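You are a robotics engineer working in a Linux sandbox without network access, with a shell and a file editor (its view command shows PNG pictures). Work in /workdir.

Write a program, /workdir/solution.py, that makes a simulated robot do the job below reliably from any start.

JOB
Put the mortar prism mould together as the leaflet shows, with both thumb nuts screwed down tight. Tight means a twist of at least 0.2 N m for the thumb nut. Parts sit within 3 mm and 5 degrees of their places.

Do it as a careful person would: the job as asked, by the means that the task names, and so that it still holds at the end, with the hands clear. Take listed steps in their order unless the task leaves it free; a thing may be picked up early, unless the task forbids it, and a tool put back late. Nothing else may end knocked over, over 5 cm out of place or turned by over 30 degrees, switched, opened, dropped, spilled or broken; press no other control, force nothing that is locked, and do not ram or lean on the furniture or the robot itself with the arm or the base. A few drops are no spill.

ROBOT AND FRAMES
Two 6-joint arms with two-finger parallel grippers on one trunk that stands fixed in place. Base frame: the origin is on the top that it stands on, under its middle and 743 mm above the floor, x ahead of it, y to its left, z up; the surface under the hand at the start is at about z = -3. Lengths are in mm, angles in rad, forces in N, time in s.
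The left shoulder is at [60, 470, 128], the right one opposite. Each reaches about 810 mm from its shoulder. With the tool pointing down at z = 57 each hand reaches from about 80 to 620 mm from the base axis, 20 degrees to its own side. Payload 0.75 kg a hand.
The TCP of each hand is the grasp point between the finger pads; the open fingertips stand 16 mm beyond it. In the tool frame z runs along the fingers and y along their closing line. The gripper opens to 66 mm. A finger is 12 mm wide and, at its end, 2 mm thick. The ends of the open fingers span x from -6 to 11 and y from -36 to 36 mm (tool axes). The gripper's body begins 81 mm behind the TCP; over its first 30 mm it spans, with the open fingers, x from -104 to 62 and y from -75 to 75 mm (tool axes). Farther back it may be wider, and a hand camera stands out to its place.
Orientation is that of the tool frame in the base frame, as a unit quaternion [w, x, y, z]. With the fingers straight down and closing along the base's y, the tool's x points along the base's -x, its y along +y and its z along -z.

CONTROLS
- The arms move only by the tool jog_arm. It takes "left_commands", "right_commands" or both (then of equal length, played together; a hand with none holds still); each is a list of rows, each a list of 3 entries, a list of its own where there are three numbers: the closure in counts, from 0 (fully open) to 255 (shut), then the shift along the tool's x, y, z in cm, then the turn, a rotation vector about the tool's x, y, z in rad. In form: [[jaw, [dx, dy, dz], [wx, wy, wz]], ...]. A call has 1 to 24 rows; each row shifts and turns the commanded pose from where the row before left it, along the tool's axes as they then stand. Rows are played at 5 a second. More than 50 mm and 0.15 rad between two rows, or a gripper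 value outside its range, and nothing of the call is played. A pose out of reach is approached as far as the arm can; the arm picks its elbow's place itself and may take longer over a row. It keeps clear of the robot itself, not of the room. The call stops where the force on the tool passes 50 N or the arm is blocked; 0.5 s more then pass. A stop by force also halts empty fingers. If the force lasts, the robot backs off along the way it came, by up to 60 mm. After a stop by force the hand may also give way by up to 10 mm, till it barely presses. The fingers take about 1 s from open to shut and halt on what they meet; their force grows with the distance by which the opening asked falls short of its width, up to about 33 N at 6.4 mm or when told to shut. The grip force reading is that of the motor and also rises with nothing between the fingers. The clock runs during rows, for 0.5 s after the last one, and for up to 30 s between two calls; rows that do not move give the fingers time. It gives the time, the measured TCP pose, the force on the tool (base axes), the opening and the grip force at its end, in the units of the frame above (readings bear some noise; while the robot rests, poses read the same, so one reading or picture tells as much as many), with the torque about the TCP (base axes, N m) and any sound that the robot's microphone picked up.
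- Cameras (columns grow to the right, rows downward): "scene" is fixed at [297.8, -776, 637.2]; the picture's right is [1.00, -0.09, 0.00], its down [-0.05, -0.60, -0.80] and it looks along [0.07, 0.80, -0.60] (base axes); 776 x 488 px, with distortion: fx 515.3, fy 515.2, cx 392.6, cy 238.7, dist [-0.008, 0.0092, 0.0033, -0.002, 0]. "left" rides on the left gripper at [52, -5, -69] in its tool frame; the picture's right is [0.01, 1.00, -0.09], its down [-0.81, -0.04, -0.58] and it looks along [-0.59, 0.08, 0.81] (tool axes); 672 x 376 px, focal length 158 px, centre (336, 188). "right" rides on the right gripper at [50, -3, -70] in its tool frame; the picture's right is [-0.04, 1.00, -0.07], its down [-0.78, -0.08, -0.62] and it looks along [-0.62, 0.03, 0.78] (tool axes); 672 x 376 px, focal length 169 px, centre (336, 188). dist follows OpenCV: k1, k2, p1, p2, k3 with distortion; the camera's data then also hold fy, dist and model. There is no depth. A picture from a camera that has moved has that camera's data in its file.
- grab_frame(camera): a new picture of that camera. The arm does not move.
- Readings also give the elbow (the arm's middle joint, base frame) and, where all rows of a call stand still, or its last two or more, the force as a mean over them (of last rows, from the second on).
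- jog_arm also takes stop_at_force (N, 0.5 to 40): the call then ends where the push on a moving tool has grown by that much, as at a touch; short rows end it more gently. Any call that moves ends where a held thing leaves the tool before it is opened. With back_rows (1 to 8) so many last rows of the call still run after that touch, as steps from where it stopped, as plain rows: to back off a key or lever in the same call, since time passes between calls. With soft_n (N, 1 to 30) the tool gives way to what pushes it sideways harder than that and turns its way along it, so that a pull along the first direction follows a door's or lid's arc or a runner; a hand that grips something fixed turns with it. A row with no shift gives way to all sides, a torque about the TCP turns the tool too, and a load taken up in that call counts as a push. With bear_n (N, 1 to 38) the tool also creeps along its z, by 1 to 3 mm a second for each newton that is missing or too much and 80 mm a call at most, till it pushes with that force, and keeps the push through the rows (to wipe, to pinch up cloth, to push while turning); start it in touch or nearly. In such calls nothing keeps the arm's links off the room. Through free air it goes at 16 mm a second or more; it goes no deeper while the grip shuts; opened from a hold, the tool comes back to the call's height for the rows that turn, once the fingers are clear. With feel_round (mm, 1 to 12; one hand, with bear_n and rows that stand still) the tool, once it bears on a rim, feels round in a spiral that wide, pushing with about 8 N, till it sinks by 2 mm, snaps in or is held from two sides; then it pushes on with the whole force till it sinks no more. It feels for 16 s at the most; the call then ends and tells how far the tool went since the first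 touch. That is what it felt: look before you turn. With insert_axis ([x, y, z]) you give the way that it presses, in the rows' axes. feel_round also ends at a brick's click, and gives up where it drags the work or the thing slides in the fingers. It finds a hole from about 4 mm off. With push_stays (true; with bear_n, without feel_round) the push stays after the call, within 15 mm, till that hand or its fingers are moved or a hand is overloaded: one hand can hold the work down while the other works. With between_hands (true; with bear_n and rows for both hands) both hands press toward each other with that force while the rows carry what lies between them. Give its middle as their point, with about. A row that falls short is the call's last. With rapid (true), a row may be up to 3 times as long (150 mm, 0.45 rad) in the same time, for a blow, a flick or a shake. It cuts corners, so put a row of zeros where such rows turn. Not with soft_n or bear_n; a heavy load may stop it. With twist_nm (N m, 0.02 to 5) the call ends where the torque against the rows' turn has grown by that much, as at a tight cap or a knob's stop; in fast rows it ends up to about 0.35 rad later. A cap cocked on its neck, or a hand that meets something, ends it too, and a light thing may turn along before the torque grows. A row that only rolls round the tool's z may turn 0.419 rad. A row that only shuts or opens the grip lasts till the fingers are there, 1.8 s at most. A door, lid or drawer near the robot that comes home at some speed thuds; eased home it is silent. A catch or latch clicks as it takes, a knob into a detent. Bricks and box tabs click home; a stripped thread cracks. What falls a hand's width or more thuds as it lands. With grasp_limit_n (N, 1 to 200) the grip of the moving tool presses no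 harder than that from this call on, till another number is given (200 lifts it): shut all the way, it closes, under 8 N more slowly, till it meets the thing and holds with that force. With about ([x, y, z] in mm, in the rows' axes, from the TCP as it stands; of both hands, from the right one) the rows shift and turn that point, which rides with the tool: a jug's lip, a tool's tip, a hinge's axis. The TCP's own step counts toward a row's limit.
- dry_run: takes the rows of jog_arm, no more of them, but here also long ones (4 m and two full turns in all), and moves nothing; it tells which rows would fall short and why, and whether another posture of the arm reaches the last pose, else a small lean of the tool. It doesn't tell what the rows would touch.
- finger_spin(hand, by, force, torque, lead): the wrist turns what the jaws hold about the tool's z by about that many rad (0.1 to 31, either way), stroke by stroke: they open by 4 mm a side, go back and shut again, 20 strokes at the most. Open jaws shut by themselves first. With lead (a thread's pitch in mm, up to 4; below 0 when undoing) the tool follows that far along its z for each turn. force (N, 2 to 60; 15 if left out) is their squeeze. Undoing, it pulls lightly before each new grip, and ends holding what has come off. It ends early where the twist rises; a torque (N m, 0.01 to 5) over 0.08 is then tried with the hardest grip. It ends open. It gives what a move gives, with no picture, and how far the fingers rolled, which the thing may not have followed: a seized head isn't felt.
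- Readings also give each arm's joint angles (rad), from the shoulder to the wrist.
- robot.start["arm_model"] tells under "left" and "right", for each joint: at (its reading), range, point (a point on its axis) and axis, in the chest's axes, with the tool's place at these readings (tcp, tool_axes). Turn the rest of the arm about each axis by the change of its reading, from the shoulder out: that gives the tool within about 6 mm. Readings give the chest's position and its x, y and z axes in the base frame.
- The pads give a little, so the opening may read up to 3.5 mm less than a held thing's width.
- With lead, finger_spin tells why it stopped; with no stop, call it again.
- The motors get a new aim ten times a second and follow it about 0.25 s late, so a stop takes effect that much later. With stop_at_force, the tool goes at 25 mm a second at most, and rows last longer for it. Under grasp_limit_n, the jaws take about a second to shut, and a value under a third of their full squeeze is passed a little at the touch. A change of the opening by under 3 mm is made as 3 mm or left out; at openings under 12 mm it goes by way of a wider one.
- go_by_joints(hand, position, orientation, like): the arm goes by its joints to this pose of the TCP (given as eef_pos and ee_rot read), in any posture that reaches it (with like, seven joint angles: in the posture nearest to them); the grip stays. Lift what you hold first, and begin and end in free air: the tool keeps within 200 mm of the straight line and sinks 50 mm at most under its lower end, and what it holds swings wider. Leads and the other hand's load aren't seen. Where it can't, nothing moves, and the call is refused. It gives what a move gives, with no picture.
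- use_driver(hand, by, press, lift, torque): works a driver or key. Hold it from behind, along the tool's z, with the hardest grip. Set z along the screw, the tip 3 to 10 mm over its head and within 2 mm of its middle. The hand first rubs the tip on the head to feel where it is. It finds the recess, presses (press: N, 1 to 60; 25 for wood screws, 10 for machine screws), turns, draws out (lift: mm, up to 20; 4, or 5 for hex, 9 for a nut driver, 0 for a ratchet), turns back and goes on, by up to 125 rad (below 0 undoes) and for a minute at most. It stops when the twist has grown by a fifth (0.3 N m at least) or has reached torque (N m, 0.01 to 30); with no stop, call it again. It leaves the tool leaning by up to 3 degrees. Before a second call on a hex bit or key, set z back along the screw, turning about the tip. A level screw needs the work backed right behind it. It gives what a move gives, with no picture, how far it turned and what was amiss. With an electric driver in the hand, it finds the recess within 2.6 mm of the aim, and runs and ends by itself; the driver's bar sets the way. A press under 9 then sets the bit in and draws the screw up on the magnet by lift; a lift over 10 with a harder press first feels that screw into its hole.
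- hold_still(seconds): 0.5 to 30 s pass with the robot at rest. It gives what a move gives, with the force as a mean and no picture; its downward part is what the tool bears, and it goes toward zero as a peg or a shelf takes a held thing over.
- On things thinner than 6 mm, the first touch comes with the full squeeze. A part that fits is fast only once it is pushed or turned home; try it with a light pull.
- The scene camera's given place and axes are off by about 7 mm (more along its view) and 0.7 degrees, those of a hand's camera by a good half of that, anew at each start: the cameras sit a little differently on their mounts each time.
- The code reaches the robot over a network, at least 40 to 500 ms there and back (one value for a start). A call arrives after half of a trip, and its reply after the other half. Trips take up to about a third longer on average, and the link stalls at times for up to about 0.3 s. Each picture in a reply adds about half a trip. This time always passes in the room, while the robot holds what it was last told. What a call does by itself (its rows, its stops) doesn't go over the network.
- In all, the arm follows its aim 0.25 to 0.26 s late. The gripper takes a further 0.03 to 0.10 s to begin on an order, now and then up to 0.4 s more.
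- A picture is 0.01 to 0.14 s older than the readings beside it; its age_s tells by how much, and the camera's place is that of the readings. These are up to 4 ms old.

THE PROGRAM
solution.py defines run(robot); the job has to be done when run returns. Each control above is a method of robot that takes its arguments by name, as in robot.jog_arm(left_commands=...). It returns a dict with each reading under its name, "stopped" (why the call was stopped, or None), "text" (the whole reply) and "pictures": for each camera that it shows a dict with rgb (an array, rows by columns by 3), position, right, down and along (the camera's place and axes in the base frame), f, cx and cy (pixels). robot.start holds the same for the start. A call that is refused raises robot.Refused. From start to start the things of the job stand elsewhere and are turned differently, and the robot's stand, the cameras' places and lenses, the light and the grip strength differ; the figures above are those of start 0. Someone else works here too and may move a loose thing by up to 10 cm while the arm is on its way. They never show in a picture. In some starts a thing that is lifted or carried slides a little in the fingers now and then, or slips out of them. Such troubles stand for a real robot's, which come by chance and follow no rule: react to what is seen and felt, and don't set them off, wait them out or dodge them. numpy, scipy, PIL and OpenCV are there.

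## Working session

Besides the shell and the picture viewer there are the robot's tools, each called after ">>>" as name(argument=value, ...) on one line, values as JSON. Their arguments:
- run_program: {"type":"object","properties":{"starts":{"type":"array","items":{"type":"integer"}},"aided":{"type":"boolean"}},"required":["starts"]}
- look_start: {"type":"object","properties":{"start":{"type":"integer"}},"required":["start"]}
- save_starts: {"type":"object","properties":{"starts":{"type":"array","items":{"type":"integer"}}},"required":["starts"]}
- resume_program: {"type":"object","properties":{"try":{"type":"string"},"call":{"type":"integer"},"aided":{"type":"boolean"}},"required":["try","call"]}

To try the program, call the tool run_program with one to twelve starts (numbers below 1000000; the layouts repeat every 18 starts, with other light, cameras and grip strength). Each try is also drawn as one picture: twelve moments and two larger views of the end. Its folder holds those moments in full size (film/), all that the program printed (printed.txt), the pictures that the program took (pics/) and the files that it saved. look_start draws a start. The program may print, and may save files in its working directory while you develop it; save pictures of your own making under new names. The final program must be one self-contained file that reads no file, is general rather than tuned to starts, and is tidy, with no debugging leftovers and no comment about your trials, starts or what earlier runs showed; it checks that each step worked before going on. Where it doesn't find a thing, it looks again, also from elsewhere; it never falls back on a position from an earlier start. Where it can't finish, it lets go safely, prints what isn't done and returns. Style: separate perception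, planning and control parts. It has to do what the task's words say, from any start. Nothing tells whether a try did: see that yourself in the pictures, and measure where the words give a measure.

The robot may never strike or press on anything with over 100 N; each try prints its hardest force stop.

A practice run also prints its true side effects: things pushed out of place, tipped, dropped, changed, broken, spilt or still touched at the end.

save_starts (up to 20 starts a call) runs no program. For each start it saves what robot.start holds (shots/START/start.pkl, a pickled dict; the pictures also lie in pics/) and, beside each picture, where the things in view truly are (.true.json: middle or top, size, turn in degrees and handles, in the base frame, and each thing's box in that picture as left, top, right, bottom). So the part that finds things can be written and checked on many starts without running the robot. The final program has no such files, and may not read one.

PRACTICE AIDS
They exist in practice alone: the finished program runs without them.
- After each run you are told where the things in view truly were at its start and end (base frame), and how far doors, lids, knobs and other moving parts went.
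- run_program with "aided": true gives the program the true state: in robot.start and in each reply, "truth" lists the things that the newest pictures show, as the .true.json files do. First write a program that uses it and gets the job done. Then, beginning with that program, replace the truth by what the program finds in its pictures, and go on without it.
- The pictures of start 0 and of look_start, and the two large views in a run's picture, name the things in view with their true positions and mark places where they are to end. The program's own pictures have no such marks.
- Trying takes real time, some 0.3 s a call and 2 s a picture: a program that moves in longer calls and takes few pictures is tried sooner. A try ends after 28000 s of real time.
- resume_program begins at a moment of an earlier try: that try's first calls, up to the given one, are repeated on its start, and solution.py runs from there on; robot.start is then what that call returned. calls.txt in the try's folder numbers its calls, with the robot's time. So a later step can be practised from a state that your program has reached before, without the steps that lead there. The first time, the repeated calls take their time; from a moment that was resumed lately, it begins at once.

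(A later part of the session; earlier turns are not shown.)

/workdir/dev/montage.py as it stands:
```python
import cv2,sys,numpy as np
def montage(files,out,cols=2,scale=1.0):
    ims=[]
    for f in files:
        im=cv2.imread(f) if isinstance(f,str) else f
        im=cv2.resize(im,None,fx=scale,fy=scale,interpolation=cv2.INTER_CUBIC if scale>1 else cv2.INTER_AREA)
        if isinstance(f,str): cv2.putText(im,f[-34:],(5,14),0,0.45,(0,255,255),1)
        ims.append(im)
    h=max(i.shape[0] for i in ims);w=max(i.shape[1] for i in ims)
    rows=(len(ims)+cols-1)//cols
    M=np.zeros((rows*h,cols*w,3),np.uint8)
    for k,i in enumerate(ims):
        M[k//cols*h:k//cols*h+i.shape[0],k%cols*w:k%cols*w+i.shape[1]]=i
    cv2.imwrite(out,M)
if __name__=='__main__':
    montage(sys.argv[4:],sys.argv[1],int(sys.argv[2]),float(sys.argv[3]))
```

View /workdir/view/m1.png

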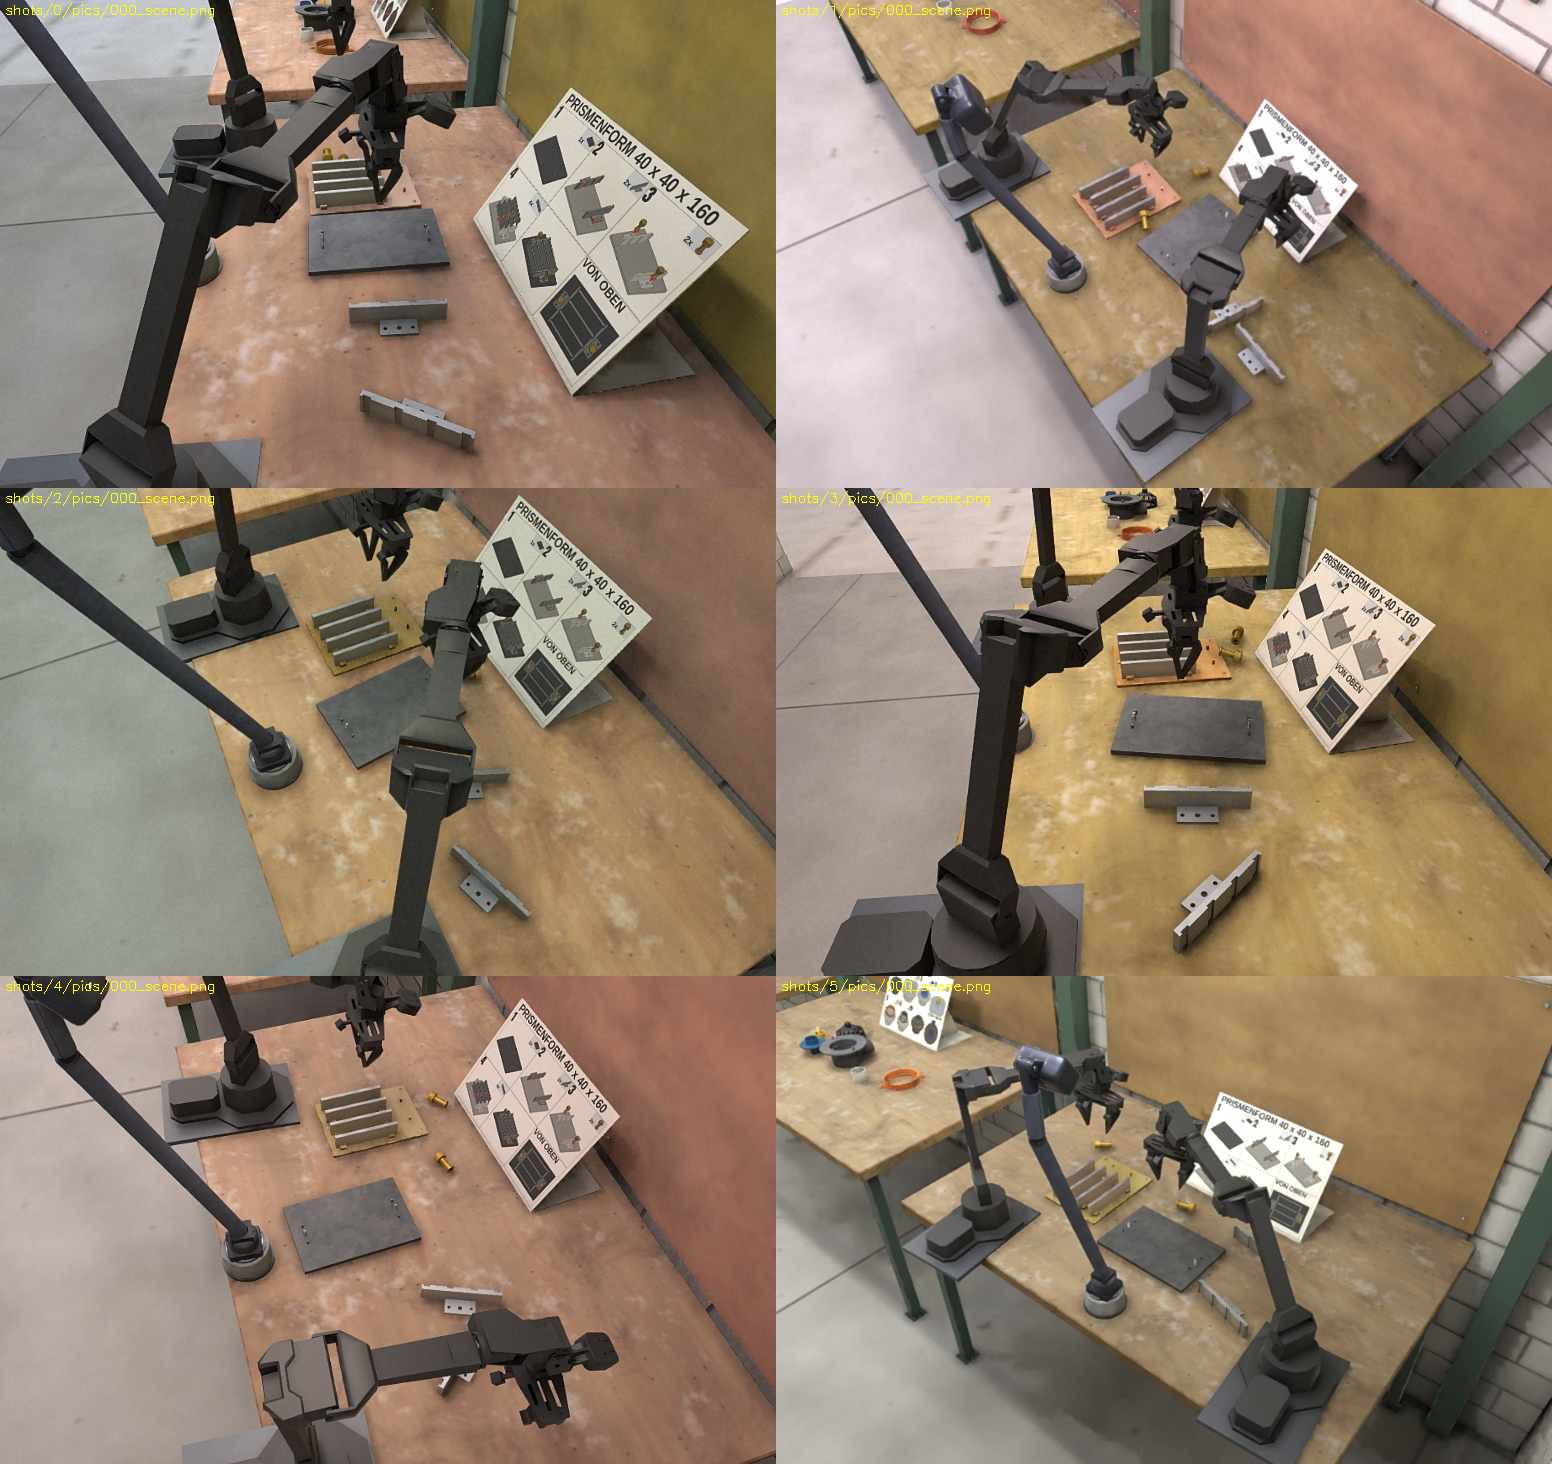

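View /workdir/view/m2.png

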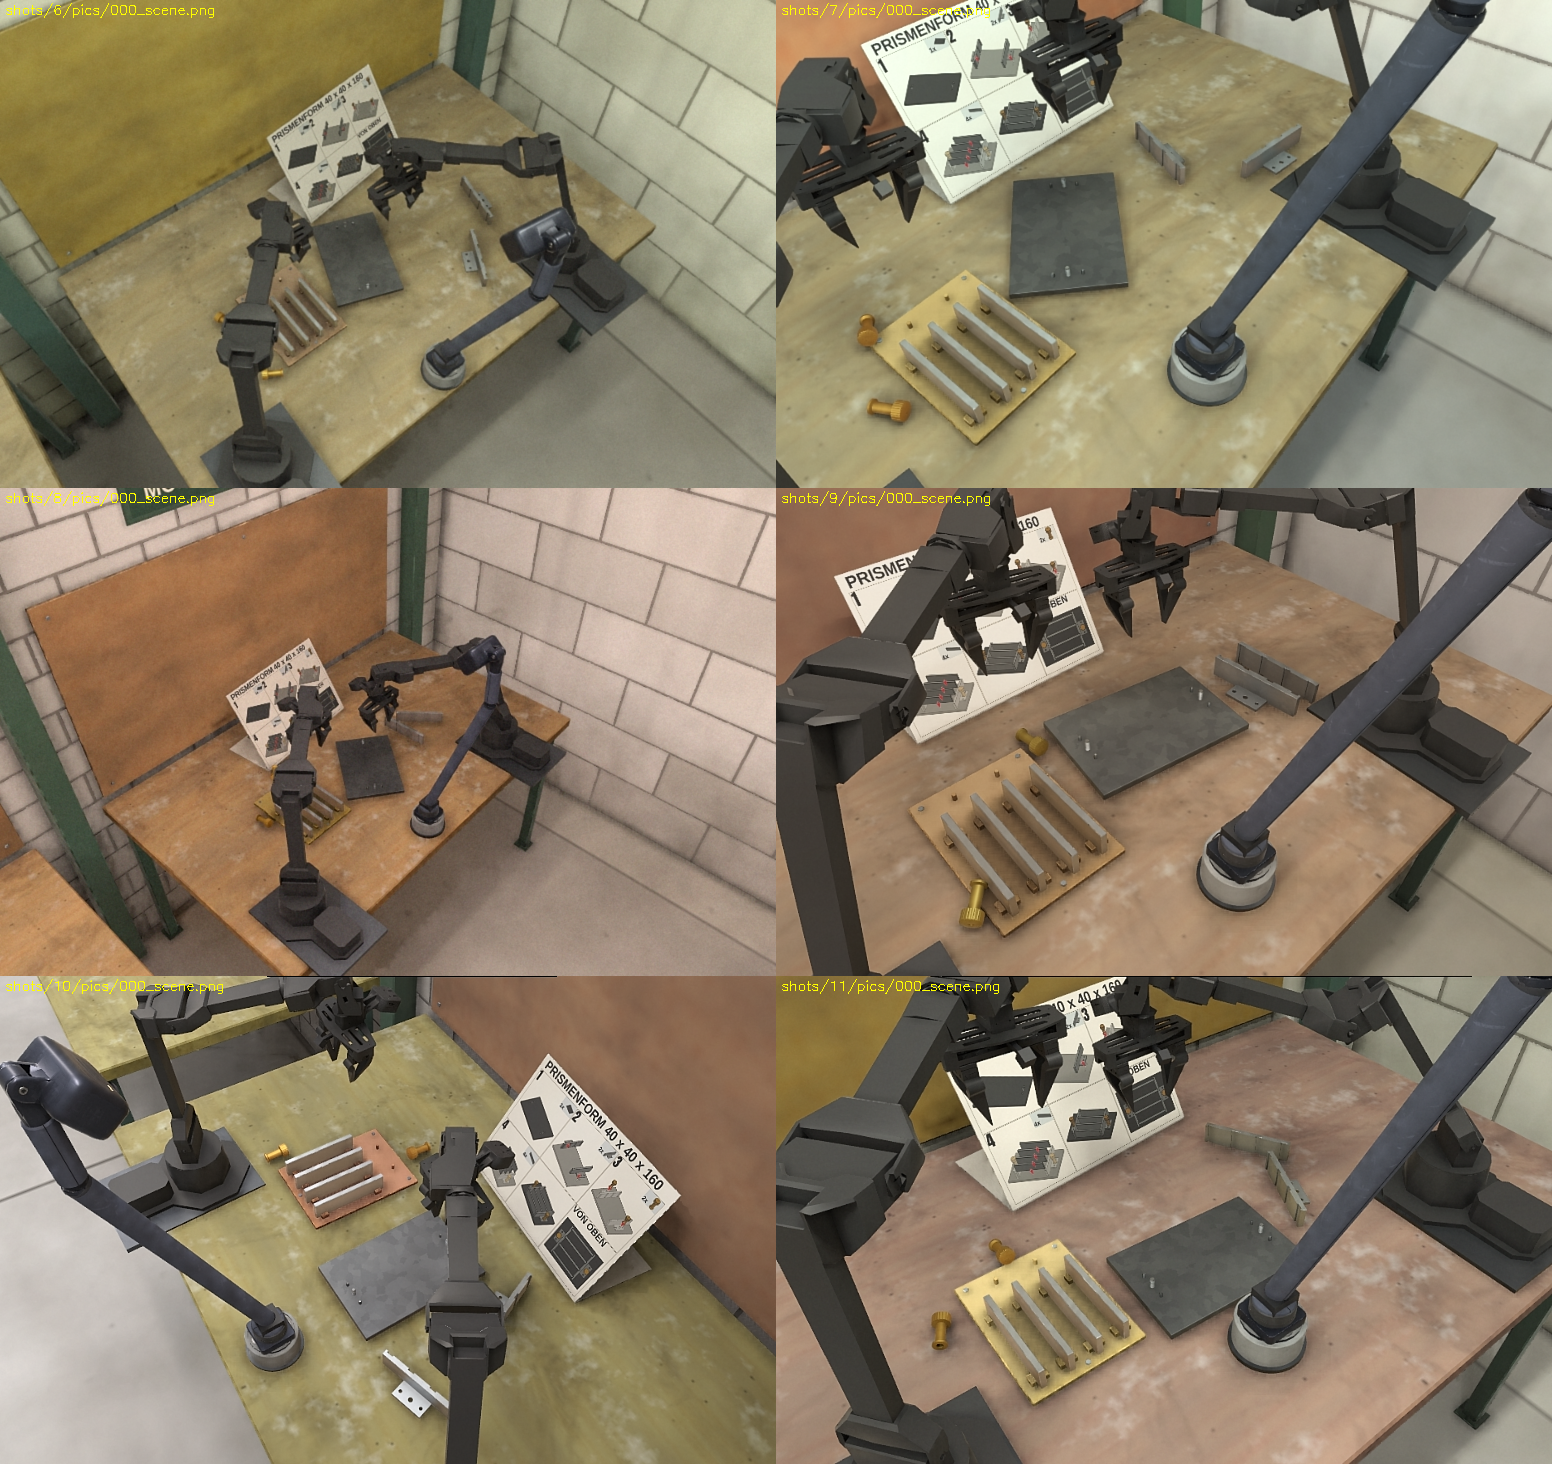

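View /workdir/view/m3.png

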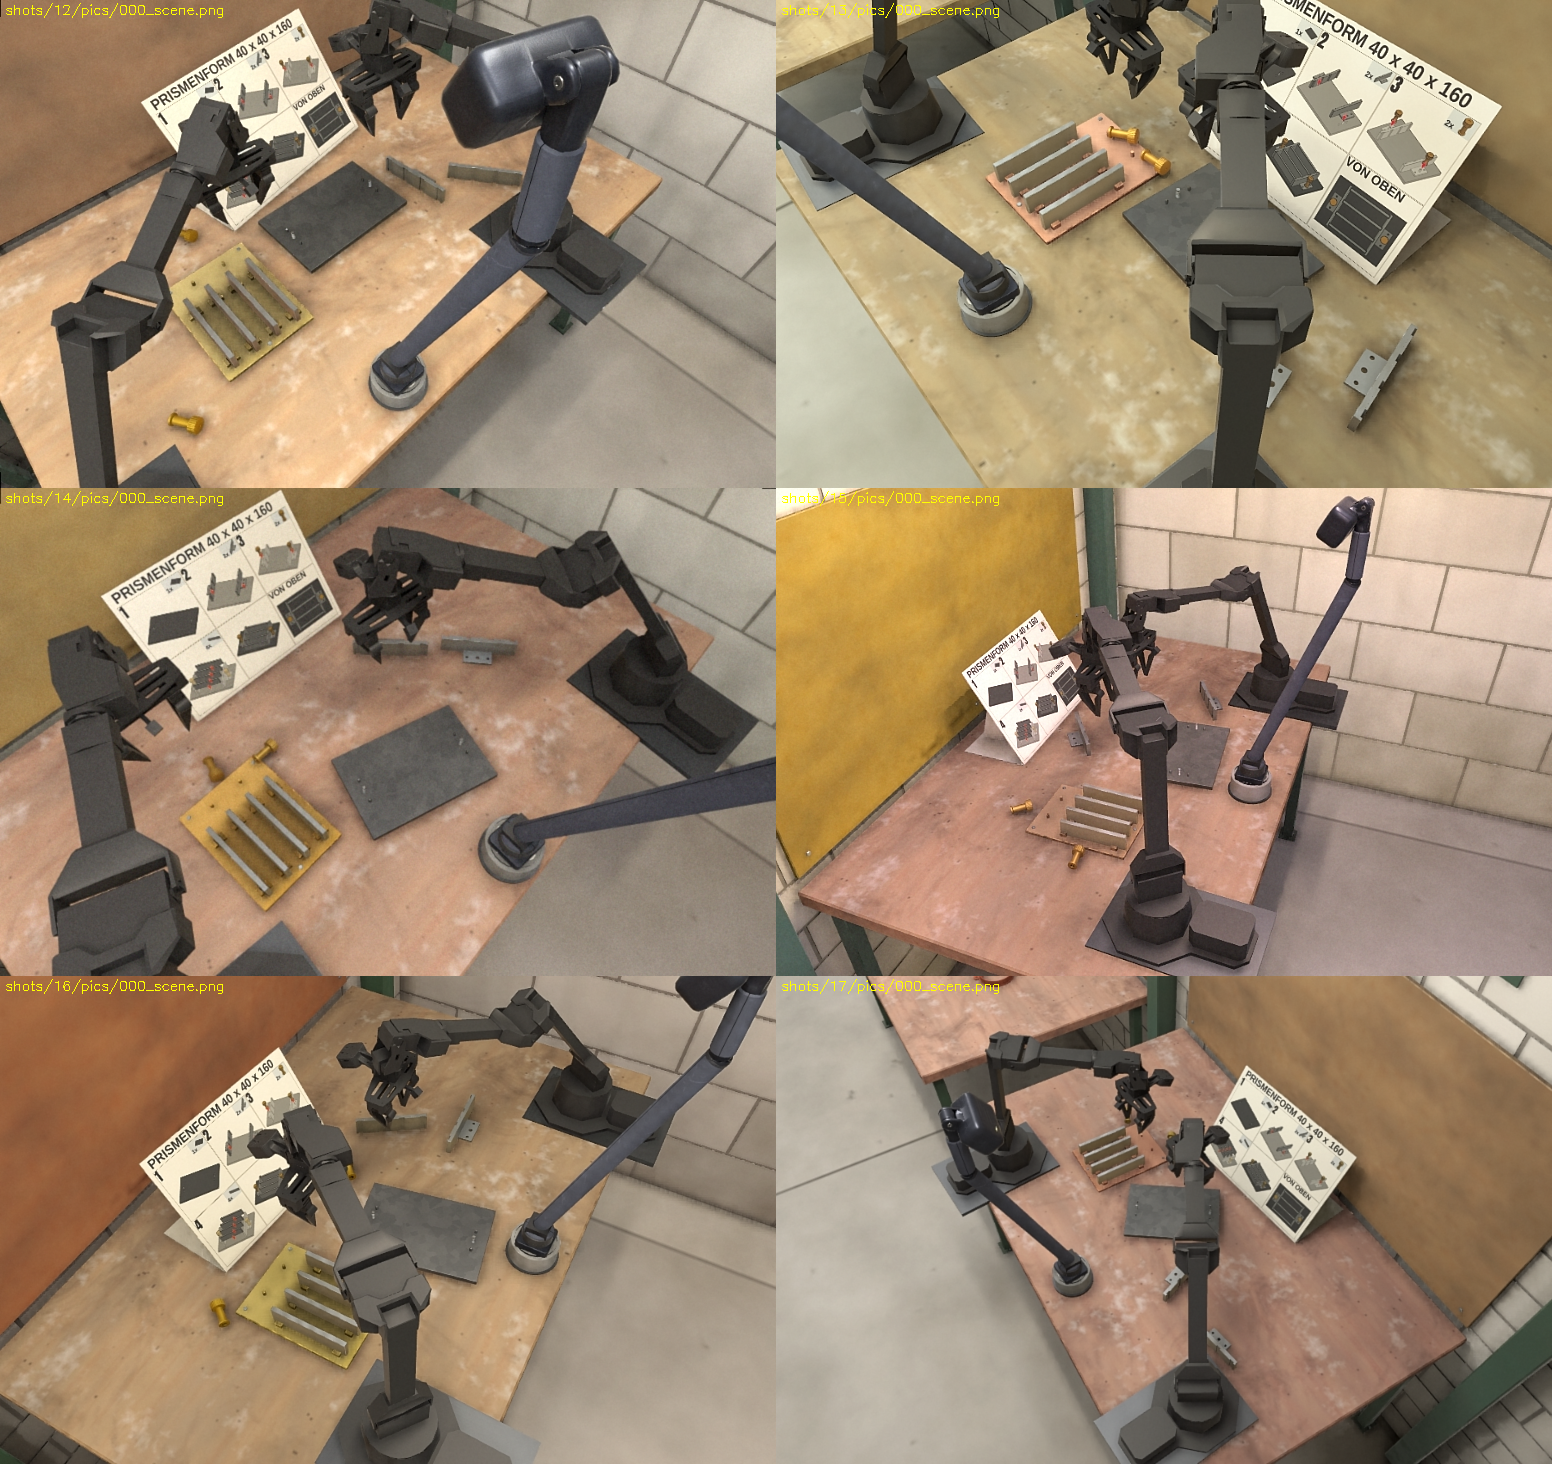

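```bash
cd /workdir && python3 - <<'E'
import cv2,numpy as np
im=cv2.imread('shots/0/pics/000_scene.png')
src=np.float32([[571,88],[748,230],[573,394],[474,219]])
dst=np.float32([[0,0],[1400,0],[1400,1050],[0,1050]])
cv2.imwrite('view/leaf.png',cv2.warpPerspective(im,cv2.getPerspectiveTransform(src,dst),(1400,1050),flags=cv2.INTER_CUBIC))
import sys; sys.path.insert(0,'dev')
from montage import montage
def c(s,x,y,w=200,h=140,cam='scene'):
    return cv2.imread(f'shots/{s}/pics/000_{cam}.png')[y:y+h,x:x+w]
montage([c(0,310,330),c(3,340,340),c(3,320,190),c(7,70,290),c(9,130,310),c(13,490,310)],'view/z.png',2,4)
E
```

```text
(no output)
```

View /workdir/view/leaf.png

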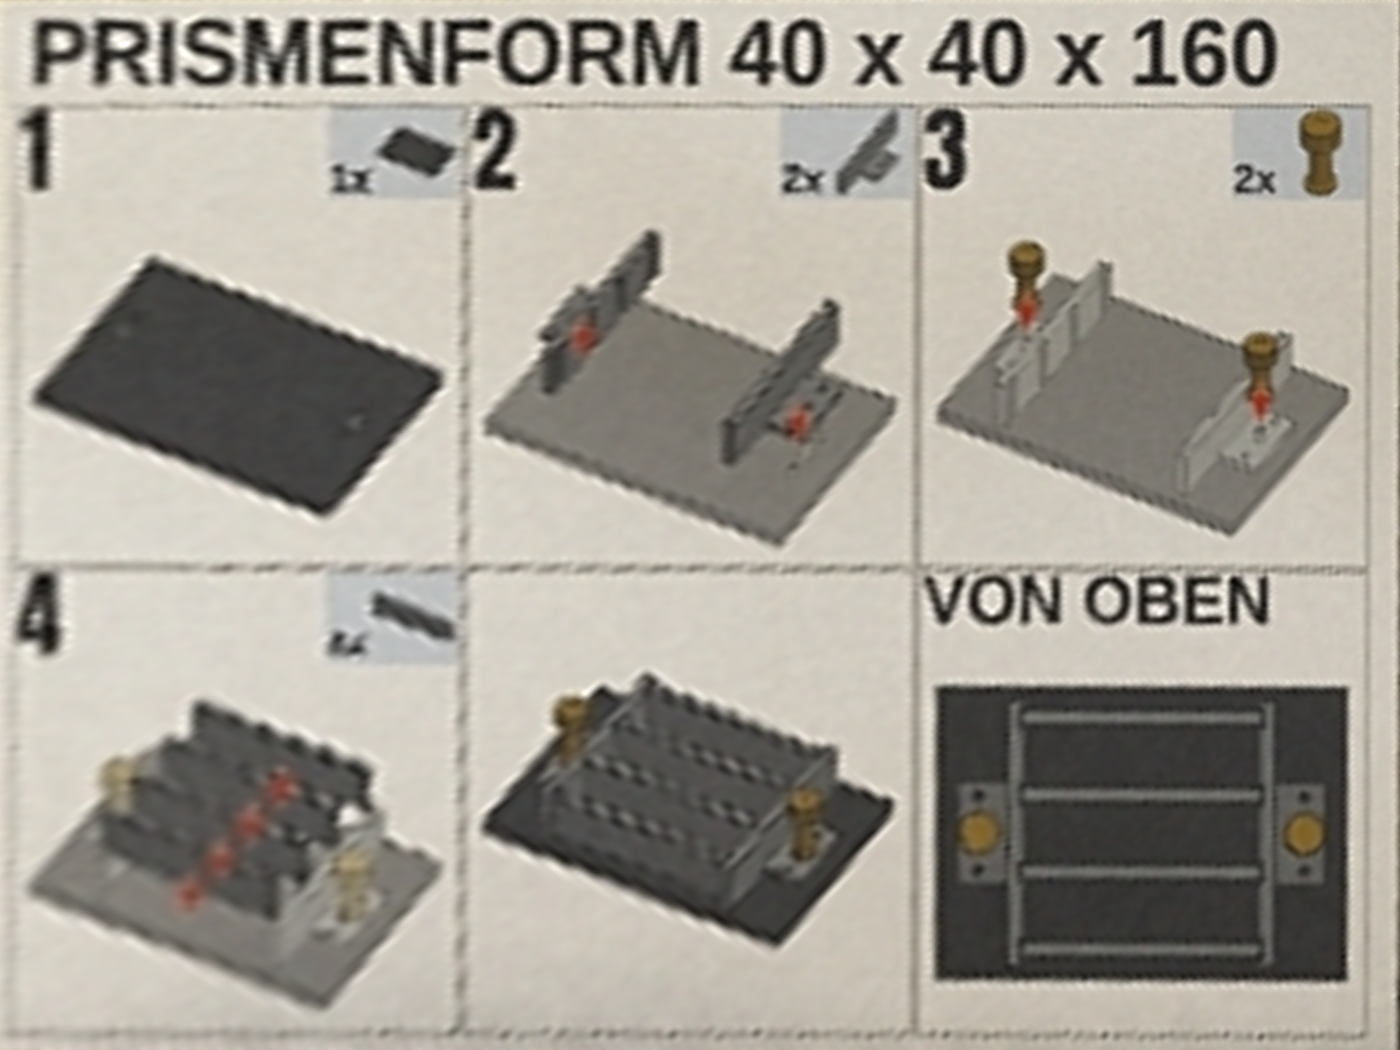

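View /workdir/view/z.png

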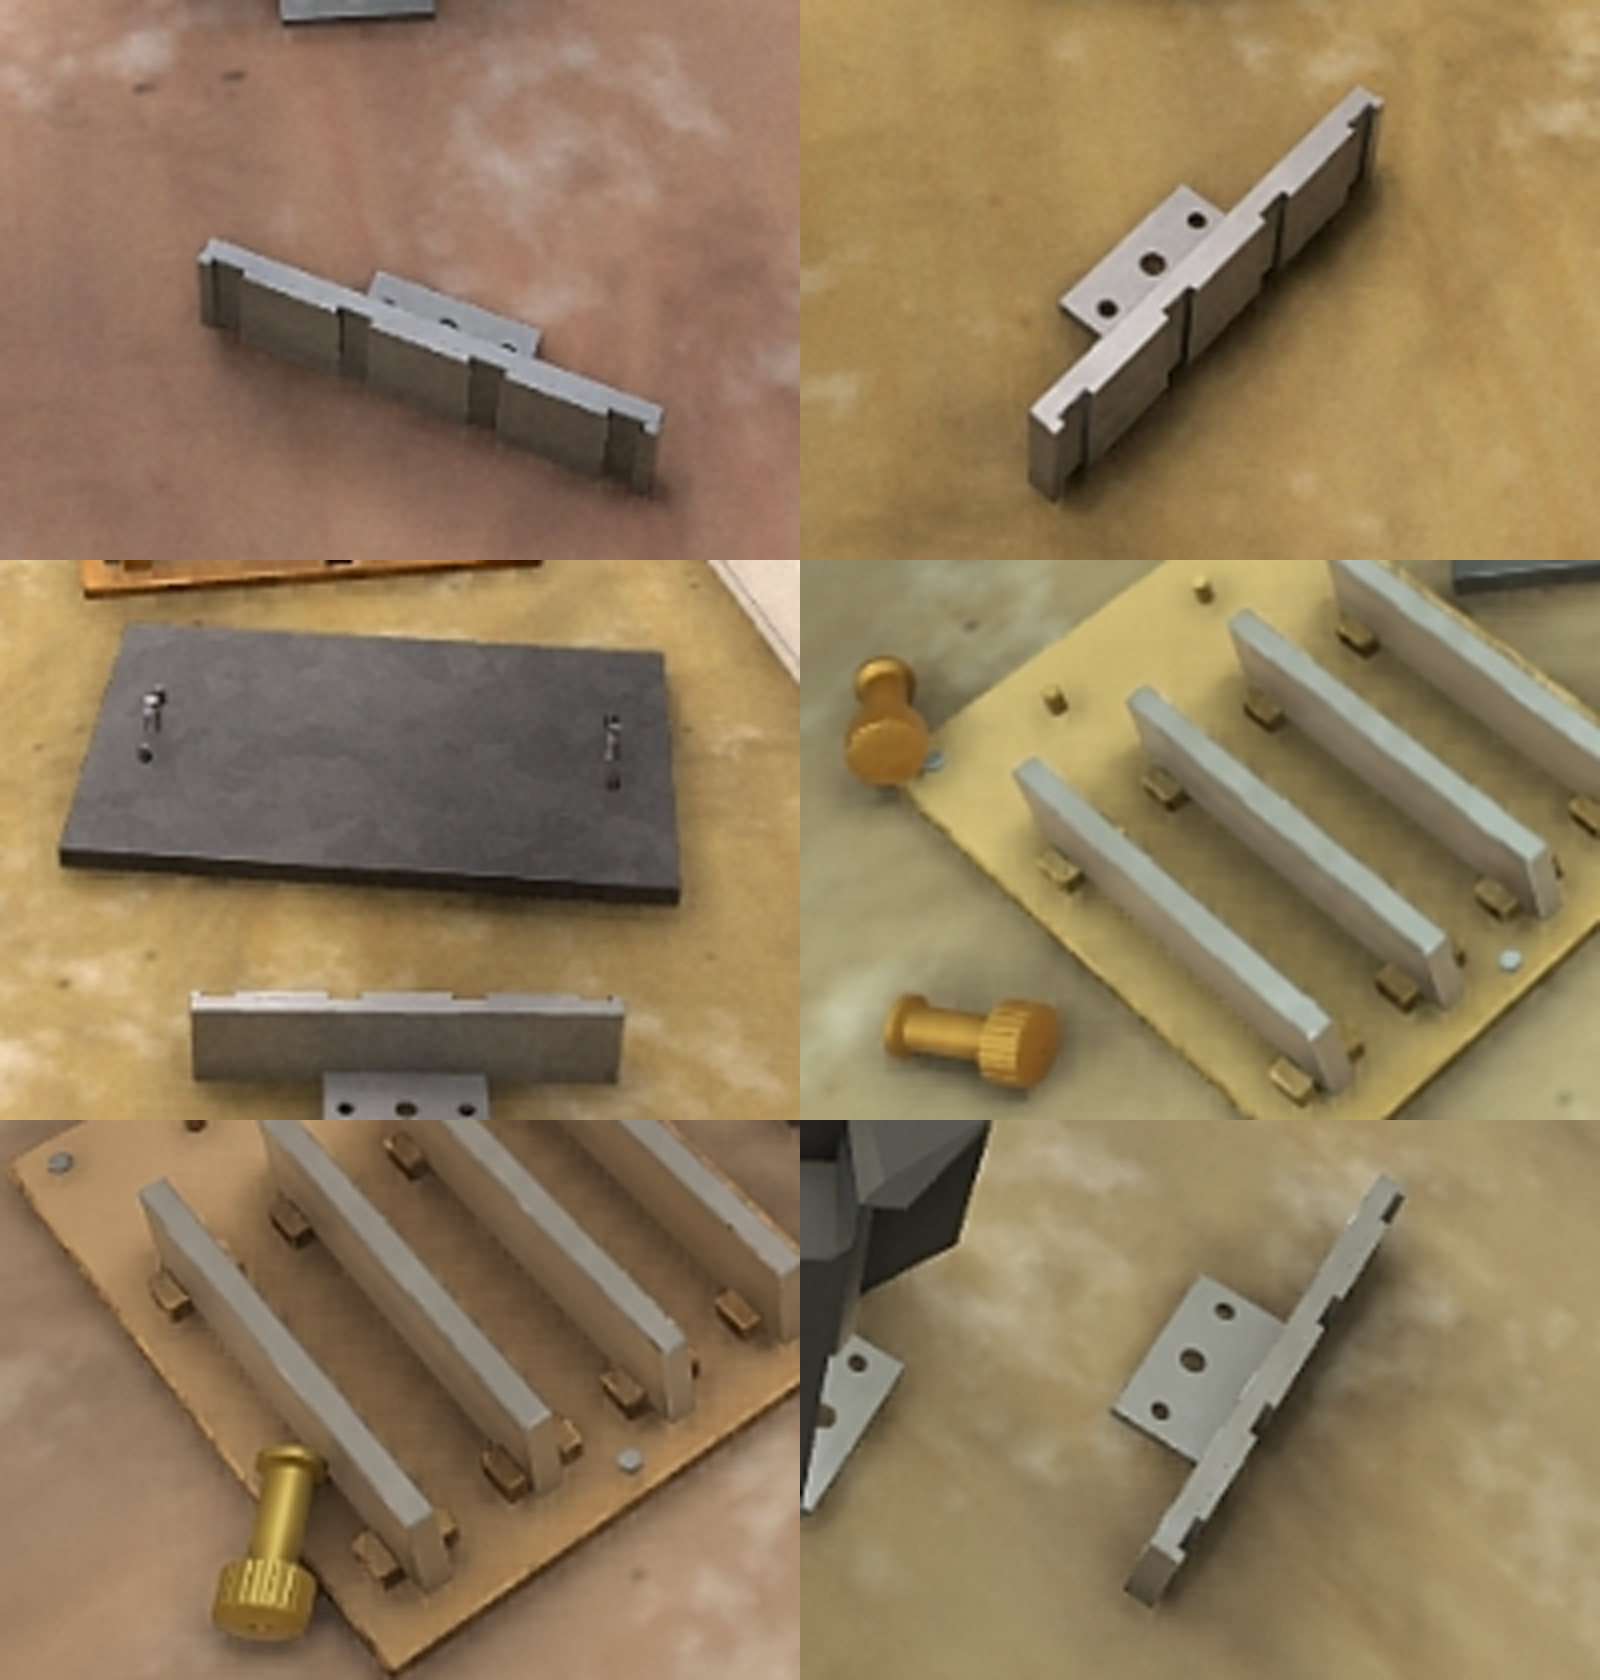

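```bash
cd /workdir && cat > dev/explib.py <<'E'
import numpy as np, pickle, time
from scipy.spatial.transform import Rotation as Rot
def quatR(q): return Rot.from_quat([q[1],q[2],q[3],q[0]]).as_matrix()
def rv(v): return Rot.from_rotvec(v).as_matrix()
DOWN=np.diag([-1.,1,-1])
def down(yaw=0,pitch=0): return rv([0,0,np.radians(yaw)])@DOWN@rv([0,np.radians(pitch),0])
LOG=[]
class Arm:
    def __init__(s,robot,side):
        s.robot,s.side=robot,side; s.r=robot.start; s.jaw=0
        s.cp,s.cR=s.p.copy(),s.R.copy()
    @property
    def p(s): return np.array(s.r[s.side+'_eef_pos'])
    @property
    def R(s): return quatR(s.r[s.side+'_ee_rot'])
    def jog(s,rows,**k):
        s.r=s.robot.jog_arm(**{s.side+'_commands':rows},**k); LOG.append(('jog',s.side,rows,k,s.r))
        for j,d,w in rows:
            s.cp=s.cp+s.cR@np.array(d)*10; s.cR=s.cR@rv(w)
        s.show()
        return s.r
    def show(s):
        print(s.side,'t',s.r['t'],'cmd',s.cp.round(1),'err',(s.p-s.cp).round(1),np.degrees(Rot.from_matrix(s.R@s.cR.T).as_rotvec()).round(2),'F',s.r[s.side+'_ft_force'],'w',s.r[s.side+'_gripper_width'],s.r['stopped'],list(s.r['pictures']))
    def go(s,p,R=None,step=30,hold=0,**k):
        R=s.cR if R is None else R
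        p=np.array(p,float); w=Rot.from_matrix(s.cR.T@R).as_rotvec()
        n=int(max(1,np.ceil(np.linalg.norm(p-s.cp)/step),np.ceil(np.linalg.norm(w)/.14)))
        rows=[[s.jaw,list((s.cR@rv(w*i/n)).T@(p-s.cp)/n/10),list(w/n)] for i in range(n)]+[[s.jaw,[0,0,0],[0,0,0]]]*hold
        for i in range(0,len(rows),24): s.jog(rows[i:i+24],**k)
    def pic(s,cam=None):
        r=s.robot.grab_frame(camera=cam or s.side); LOG.append(('pic',cam or s.side,None,None,r)); return r
def dump(): pickle.dump(LOG,open('log.pkl','wb'))
E
cat dev/explib.py > solution.py; cat >> solution.py <<'E'
def run(robot):
    print([a for a in dir(robot) if not a.startswith('_')])
    print(robot.start.get('truth'))
    L,R=Arm(robot,'left'),Arm(robot,'right')
    t=time.time()
    r=R.jog([[0,[0,0,0],[0,0,0]]]); print(r['text'],r.keys(),time.time()-t)
    R.jog([[0,[0,0,0],[0,0,0]]])
    for i in range(4): R.jog([[0,[0.1,0,0],[0,0,0]]])
    for i in range(4): R.jog([[0,[0,0.1,0],[0,0,0]]])
    R.go([380,-175,120],down())
    t=time.time()
    r=R.pic(); print(r['text'],r.keys(),time.time()-t)
    R.go([380,-175,70],down()); R.pic()
    R.go([373,-160,70],down(90)); R.pic()
    R.go([373,-185,70],down(-90)); R.pic()
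    R.pic('scene')
    dump()
E
```

```text
(no output)
```

>>> run_program(starts=[0], aided=true)

```text
start 0: the program ran to its end; ended at 21 s after 19 calls; force stops 0; side effects: none; picture: runs/003_start0/film.png
truly, at the start (base frame, mm): mould base middle [349.0, 54.0, 13.0], turned -178.0 degrees; end plate middle [373.0, -175.0, 16.0], turned -91.0 degrees; end plate middle [384.0, -351.0, 16.0], turned 61.0 degrees; mould divider middle [294.0, 315.0, 25.0], turned 5.0 degrees; mould divider middle [298.0, 271.0, 25.0], turned 5.0 degrees; mould divider middle [301.0, 228.0, 25.0], turned 5.0 degrees; mould divider middle [305.0, 184.0, 25.0], turned 5.0 degrees; thumb nut middle [250.0, 405.0, 10.0], turned 94.0 degrees; thumb nut middle [290.0, 360.0, 14.0], turned 90.0 degrees; leaflet middle [689.0, -99.0, 140.0], turned -84.0 degrees
truly, at the end (base frame, mm): mould base middle [349.0, 54.0, 13.0], turned -178.0 degrees; end plate middle [373.0, -175.0, 16.0], turned -91.0 degrees; end plate middle [384.0, -351.0, 16.0], turned 61.0 degrees; mould divider middle [294.0, 315.0, 25.0], turned 5.0 degrees; mould divider middle [298.0, 271.0, 25.0], turned 5.0 degrees; mould divider middle [301.0, 228.0, 25.0], turned 5.0 degrees; mould divider middle [305.0, 184.0, 25.0], turned 5.0 degrees; thumb nut middle [250.0, 405.0, 10.0], turned 94.0 degrees; thumb nut middle [290.0, 360.0, 14.0], turned 90.0 degrees; leaflet middle [689.0, -99.0, 140.0], turned -84.0 degrees
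6]
right_ee_rot: [-0.009, -0.004, 1.0, -0.009]
right_ft_force: [-1.6, -0.2, -0.2]
right_mean force: [-0.63, -0.54, -0.32]
right_moment: [-0.04, -0.06, -0.1]
right_gripper_width: 66.1
right_finger_force: 0.1
right_joint angles: [0.967, 0.6, 0.0, 0.754, 0.005, 1.812, 0.96]
right_elbow: [184.0, -290.1, 342.3]
right joints allow a turn about the tool's z of: [2.094, -4.014]
chest position: [0.1, -0.0, 127.9]
chest axes: [[1.0, 0.0, 0.0], [0.0, 1.0, 0.0], [0.0, 0.0, 1.0]] dict_keys(['stopped', 'text', 't', 'left_eef_pos', 'left_ee_rot', 'left_ft_force', 'left_mean force', 'left_moment', 'left_gripper_width', 'left_finger_force', 'left_joint angles', 'left_elbow', 'right_eef_pos', 'right_ee_rot', 'right_ft_force', 'right_mean force', 'right_moment', 'right_gripper_width', 'right_finger_force', 'right_joint angles', 'right_elbow', "right joints allow a turn about the tool's z of", 'chest position', 'chest axes', 'truth', 'pictures']) 0.5552723407745361
right t 1.6 cmd [347.4 -52.7 206.6] err [-0.5  0.5  0. ] [ 0.11  0.23 -0.  ] F [-0.2, -0.4, -0.7] w 66.1 None []
right t 2.7 cmd [346.4 -52.7 206.6] err [ 0.6  0.7 -3.8] [-0.    0.23 -0.  ] F [9.1, 11.2, 5.3] w 66.1 None []
right t 3.5 cmd [345.4 -52.7 206.6] err [ 1.5  0.3 -6.9] [-0.23  0.46 -0.  ] F [9.0, 14.5, 4.5] w 66.1 None []
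right t 4.3 cmd [344.4 -52.7 206.6] err [ 2.   0.1 -7.1] [-0.35  0.46 -0.  ] F [6.1, 8.0, 1.6] w 66.1 None []
right t 5.2 cmd [343.4 -52.7 206.7] err [ 2.1  0.7 -7.1] [-0.35  0.46 -0.  ] F [11.9, 14.5, 4.7] w 66.1 None []
right t 6.0 cmd [343.4 -51.7 206.6] err [ 1.9 -0.5 -6.8] [-0.35  0.46 -0.  ] F [4.9, 5.9, -0.8] w 66.1 None []
right t 6.8 cmd [343.4 -50.7 206.6] err [ 1.4 -2.  -6.7] [-0.46  0.57 -0.  ] F [-1.8, -2.8, -4.8] w 66.1 None []
right t 7.7 cmd [343.4 -49.7 206.6] err [ 0.7 -1.6 -2.7] [-0.12  0.34  0.11] F [-4.3, -7.4, -4.4] w 66.1 None []
right t 8.5 cmd [343.4 -48.7 206.6] err [ 0.9 -2.2 -0.9] [-0.    0.23 -0.  ] F [-5.7, -9.0, -4.8] w 66.1 None []
right t 10.3 cmd [ 380. -175.  120.] err [-0.9  0.9 -4.4] [-0.23  0.46 -0.34] F [7.7, 8.2, -0.3] w 66.1 None []
taken dict_keys(['stopped', 'text', 'taken', 'truth', 'pictures']) 0.8763871192932129
right t 11.5 cmd [ 380. -175.   70.] err [-0.5  1.4  3.8] [ 0.69 -0.46 -0.11] F [-0.5, 1.0, 2.8] w 66.1 None []
right t 14.8 cmd [ 373. -160.   70.] err [ 0.2 -2.8  2.6] [ 0.49  0.   -0.81] F [-4.9, -5.9, -0.5] w 66.1 None []
right t 20.2 cmd [ 373. -185.   70.] err [-1.5  3.  -3. ] [0.16 0.32 0.65] F [8.2, 7.7, -1.4] w 66.1 None []
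```

```bash
cd /workdir && ls runs/003_start0 runs/003_start0/pics; head -c 1500 runs/003_start0/printed.txt; echo; cat runs/003_start0/calls.txt | cut -c1-200 | tail -8; python3 dev/montage.py view/z.png 2 1.2 runs/003_start0/pics/*_right.png
```

```text
runs/003_start0:
calls.txt
film
film.png
log.pkl
pics
printed.txt
solution.py

runs/003_start0/pics:
000_left.json
000_left.png
000_right.json
000_right.png
000_scene.json
000_scene.png
014_right.json
014_right.png
016_right.json
016_right.png
018_right.json
018_right.png
021_right.json
021_right.png
022_scene.json
022_scene.png
['Refused', 'start']
[{'name': 'mould base', 'centre': [349.0, 54.0, 13.0], 'size': [267.0, 181.0, 30.0], 'yaw': -178.0, 'tilt': 0, 'foot_top_z': [-3.0, 28.0]}, {'name': 'end plate', 'centre': [373.0, -175.0, 16.0], 'size': [43.0, 164.0, 38.0], 'yaw': -91.0, 'tilt': 0, 'foot_top_z': [-3.0, 36.0]}, {'name': 'end plate', 'centre': [384.0, -351.0, 16.0], 'size': [43.0, 164.0, 38.0], 'yaw': 61.0, 'tilt': 0, 'foot_top_z': [-3.0, 36.0]}, {'name': 'mould divider', 'centre': [294.0, 315.0, 25.0], 'size': [157.0, 10.0, 38.0], 'yaw': 5.0, 'tilt': 0, 'foot_top_z': [6.0, 44.0]}, {'name': 'mould divider', 'centre': [298.0, 271.0, 25.0], 'size': [157.0, 10.0, 38.0], 'yaw': 5.0, 'tilt': 0, 'foot_top_z': [6.0, 44.0]}, {'name': 'mould divider', 'centre': [301.0, 228.0, 25.0], 'size': [157.0, 10.0, 38.0], 'yaw': 5.0, 'tilt': 0, 'foot_top_z': [6.0, 44.0]}, {'name': 'mould divider', 'centre': [305.0, 184.0, 25.0], 'size': [157.0, 10.0, 38.0], 'yaw': 5.0, 'tilt': 0, 'foot_top_z': [6.0, 44.0]}, {'name': 'thumb nut', 'centre': [250.0, 405.0, 10.0], 'size': [26.0, 26.0, 49.0], 'yaw': 94.0, 'tilt': 86, 'foot_top_z': [-5.0, 24.0]}, {'name': 'thumb nut', 'centre': [290.0, 360.0, 14.0], 'size': [26.0, 26.0, 49.0], 'yaw':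 90.0, 'tilt': 98, 'foot_top_z': [-3.0, 30.0]}, {'name': 'leaflet', 'centre': [689.0, -99.0, 140.0], 'size': [452.0, 207.0, 285.0], 'yaw': -84.0, 'tilt': 0, 'foot_top_z': [-3.0, 283.0]}]
right t 0.8 cmd [347.4 -52.7 206.6] err [-0.5  0.5  0. ] [ 0.11  0.23 -0.  ] F [-1.6, -0.2, -0.2] w 6
12 10.4 s grab_frame
13 11.5 s jog_arm
14 11.7 s grab_frame
15 14.8 s jog_arm
16 14.9 s grab_frame
17 20.2 s jog_arm
18 20.3 s grab_frame
19 20.5 s grab_frame
```

View /workdir/view/z.png

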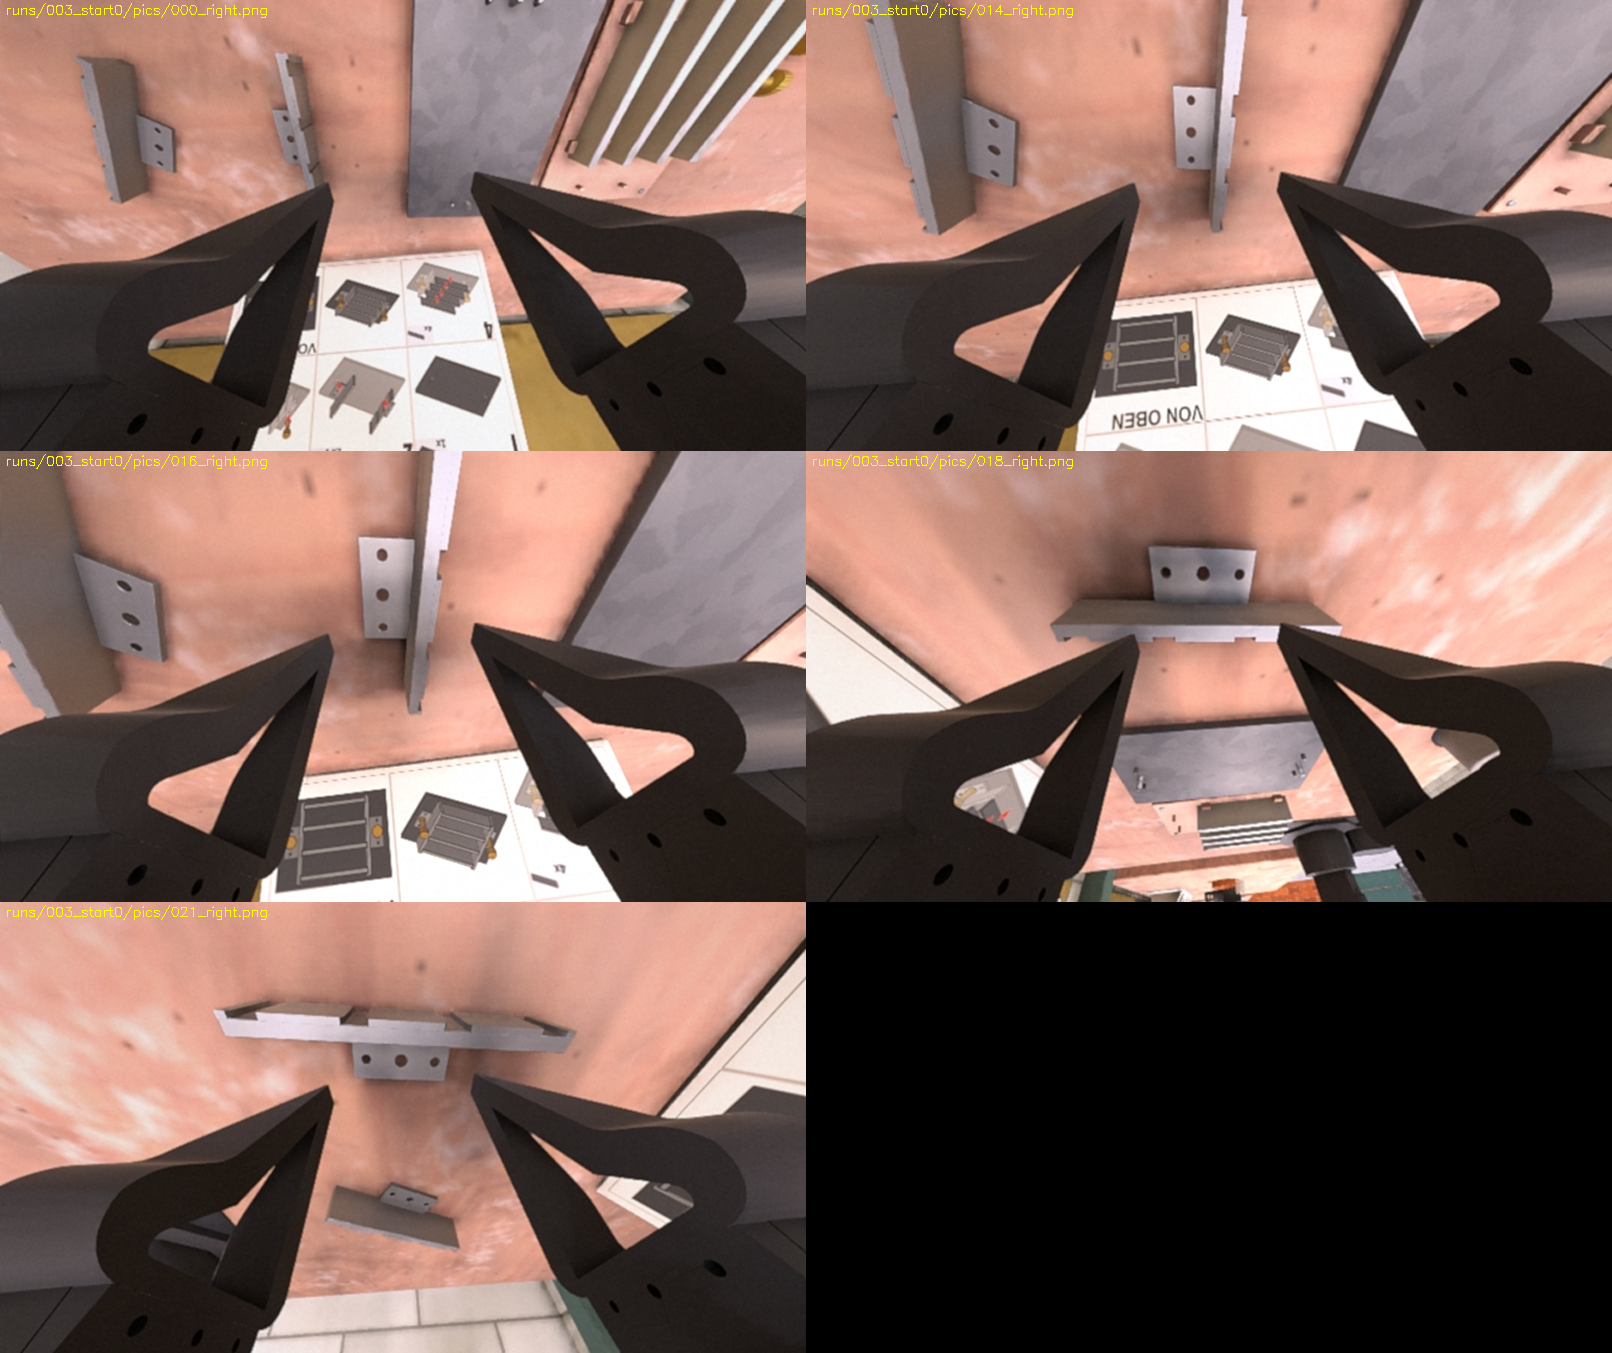

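```bash
cd /workdir && cat >> dev/explib.py <<'E'
class Kin:
    def __init__(s,start,side):
        m=start['arm_model'][side]; k=[0,1,3,4,5,6]
        c=np.array(start['chest position'])
        s.at=np.array(m['at'])[k]; s.pt=np.array(m['point'])[k]+c; s.ax=np.array(m['axis'])[k]
        s.ax/=np.linalg.norm(s.ax,axis=1)[:,None]
        s.tcp=np.array(m['tcp'])+c; s.R0=Rot.from_matrix(np.array(m['tool_axes']).T).as_matrix(); s.range=np.array(m['range'])[k]
    def fk(s,q,jac=False):
        R=np.eye(3);t=np.zeros(3);A=[];P=[]
        for i in range(6):
            A.append(R@s.ax[i]);P.append(R@s.pt[i]+t)
            Ri=rv(s.ax[i]*(q[i]-s.at[i])); t=t+R@(s.pt[i]-Ri@s.pt[i]); R=R@Ri
        p=R@s.tcp+t
        if jac:
            A=np.array(A);return p,R@s.R0,np.vstack([np.cross(A,p-np.array(P)).T,A.T])
        return p,R@s.R0
    def ik(s,p,R,q):
        q=np.array(q,float)
        for _ in range(50):
            p0,R0,J=s.fk(q,True)
            e=np.r_[p-p0,Rot.from_matrix(R@R0.T).as_rotvec()]
            d=np.linalg.solve(J,e); q+=d*min(1,.3/max(abs(d).max(),1e-9))
            if abs(d).max()<1e-7:break
        return q
def joints(r,side): return np.array(r[side+'_joint angles'])[[0,1,3,4,5,6]]
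E
cat dev/explib.py > solution.py; cat >> solution.py <<'E'
def run(robot):
    np.set_printoptions(suppress=True,linewidth=200)
    Arm.show=lambda s:None
    R=Arm(robot,'right'); K=Kin(robot.start,'right')
    def rep(tag):
        qm=joints(R.r,'right'); qc=K.ik(R.cp,R.cR,qm)
        J=K.fk(qm,True)[2]
        tau=J.T@np.r_[np.array(R.r['right_ft_force'])/1000,R.r['right_moment']]
        print(tag,'cmd',((qc-q0)*1000).round(0),'meas',((qm-q0)*1000).round(0),'p',(R.p-p0).round(1),'tau',tau.round(1))
    R.go([350,-100,150],down(20))
    q0=K.ik(R.cp,R.cR,joints(R.r,'right')); p0=R.cp.copy()
    rep('init')
    for i in range(2):
        R.jog([[0,[0,0,0],[0,0,0]]]*5); rep('still')
    R.r=robot.hold_still(seconds=3); rep('hold')
    q=q0.copy()
    for j in range(6):
        for d in [2,2,2,2,4,4,10,-2,-2,-2,-2,-4,-4,-10]:
            q[j]+=d/1000*(1 if j<3 else 2)
            R.go(*K.fk(q)); rep(f'j{j}')
    dump()
E
```

```text
(no output)
```

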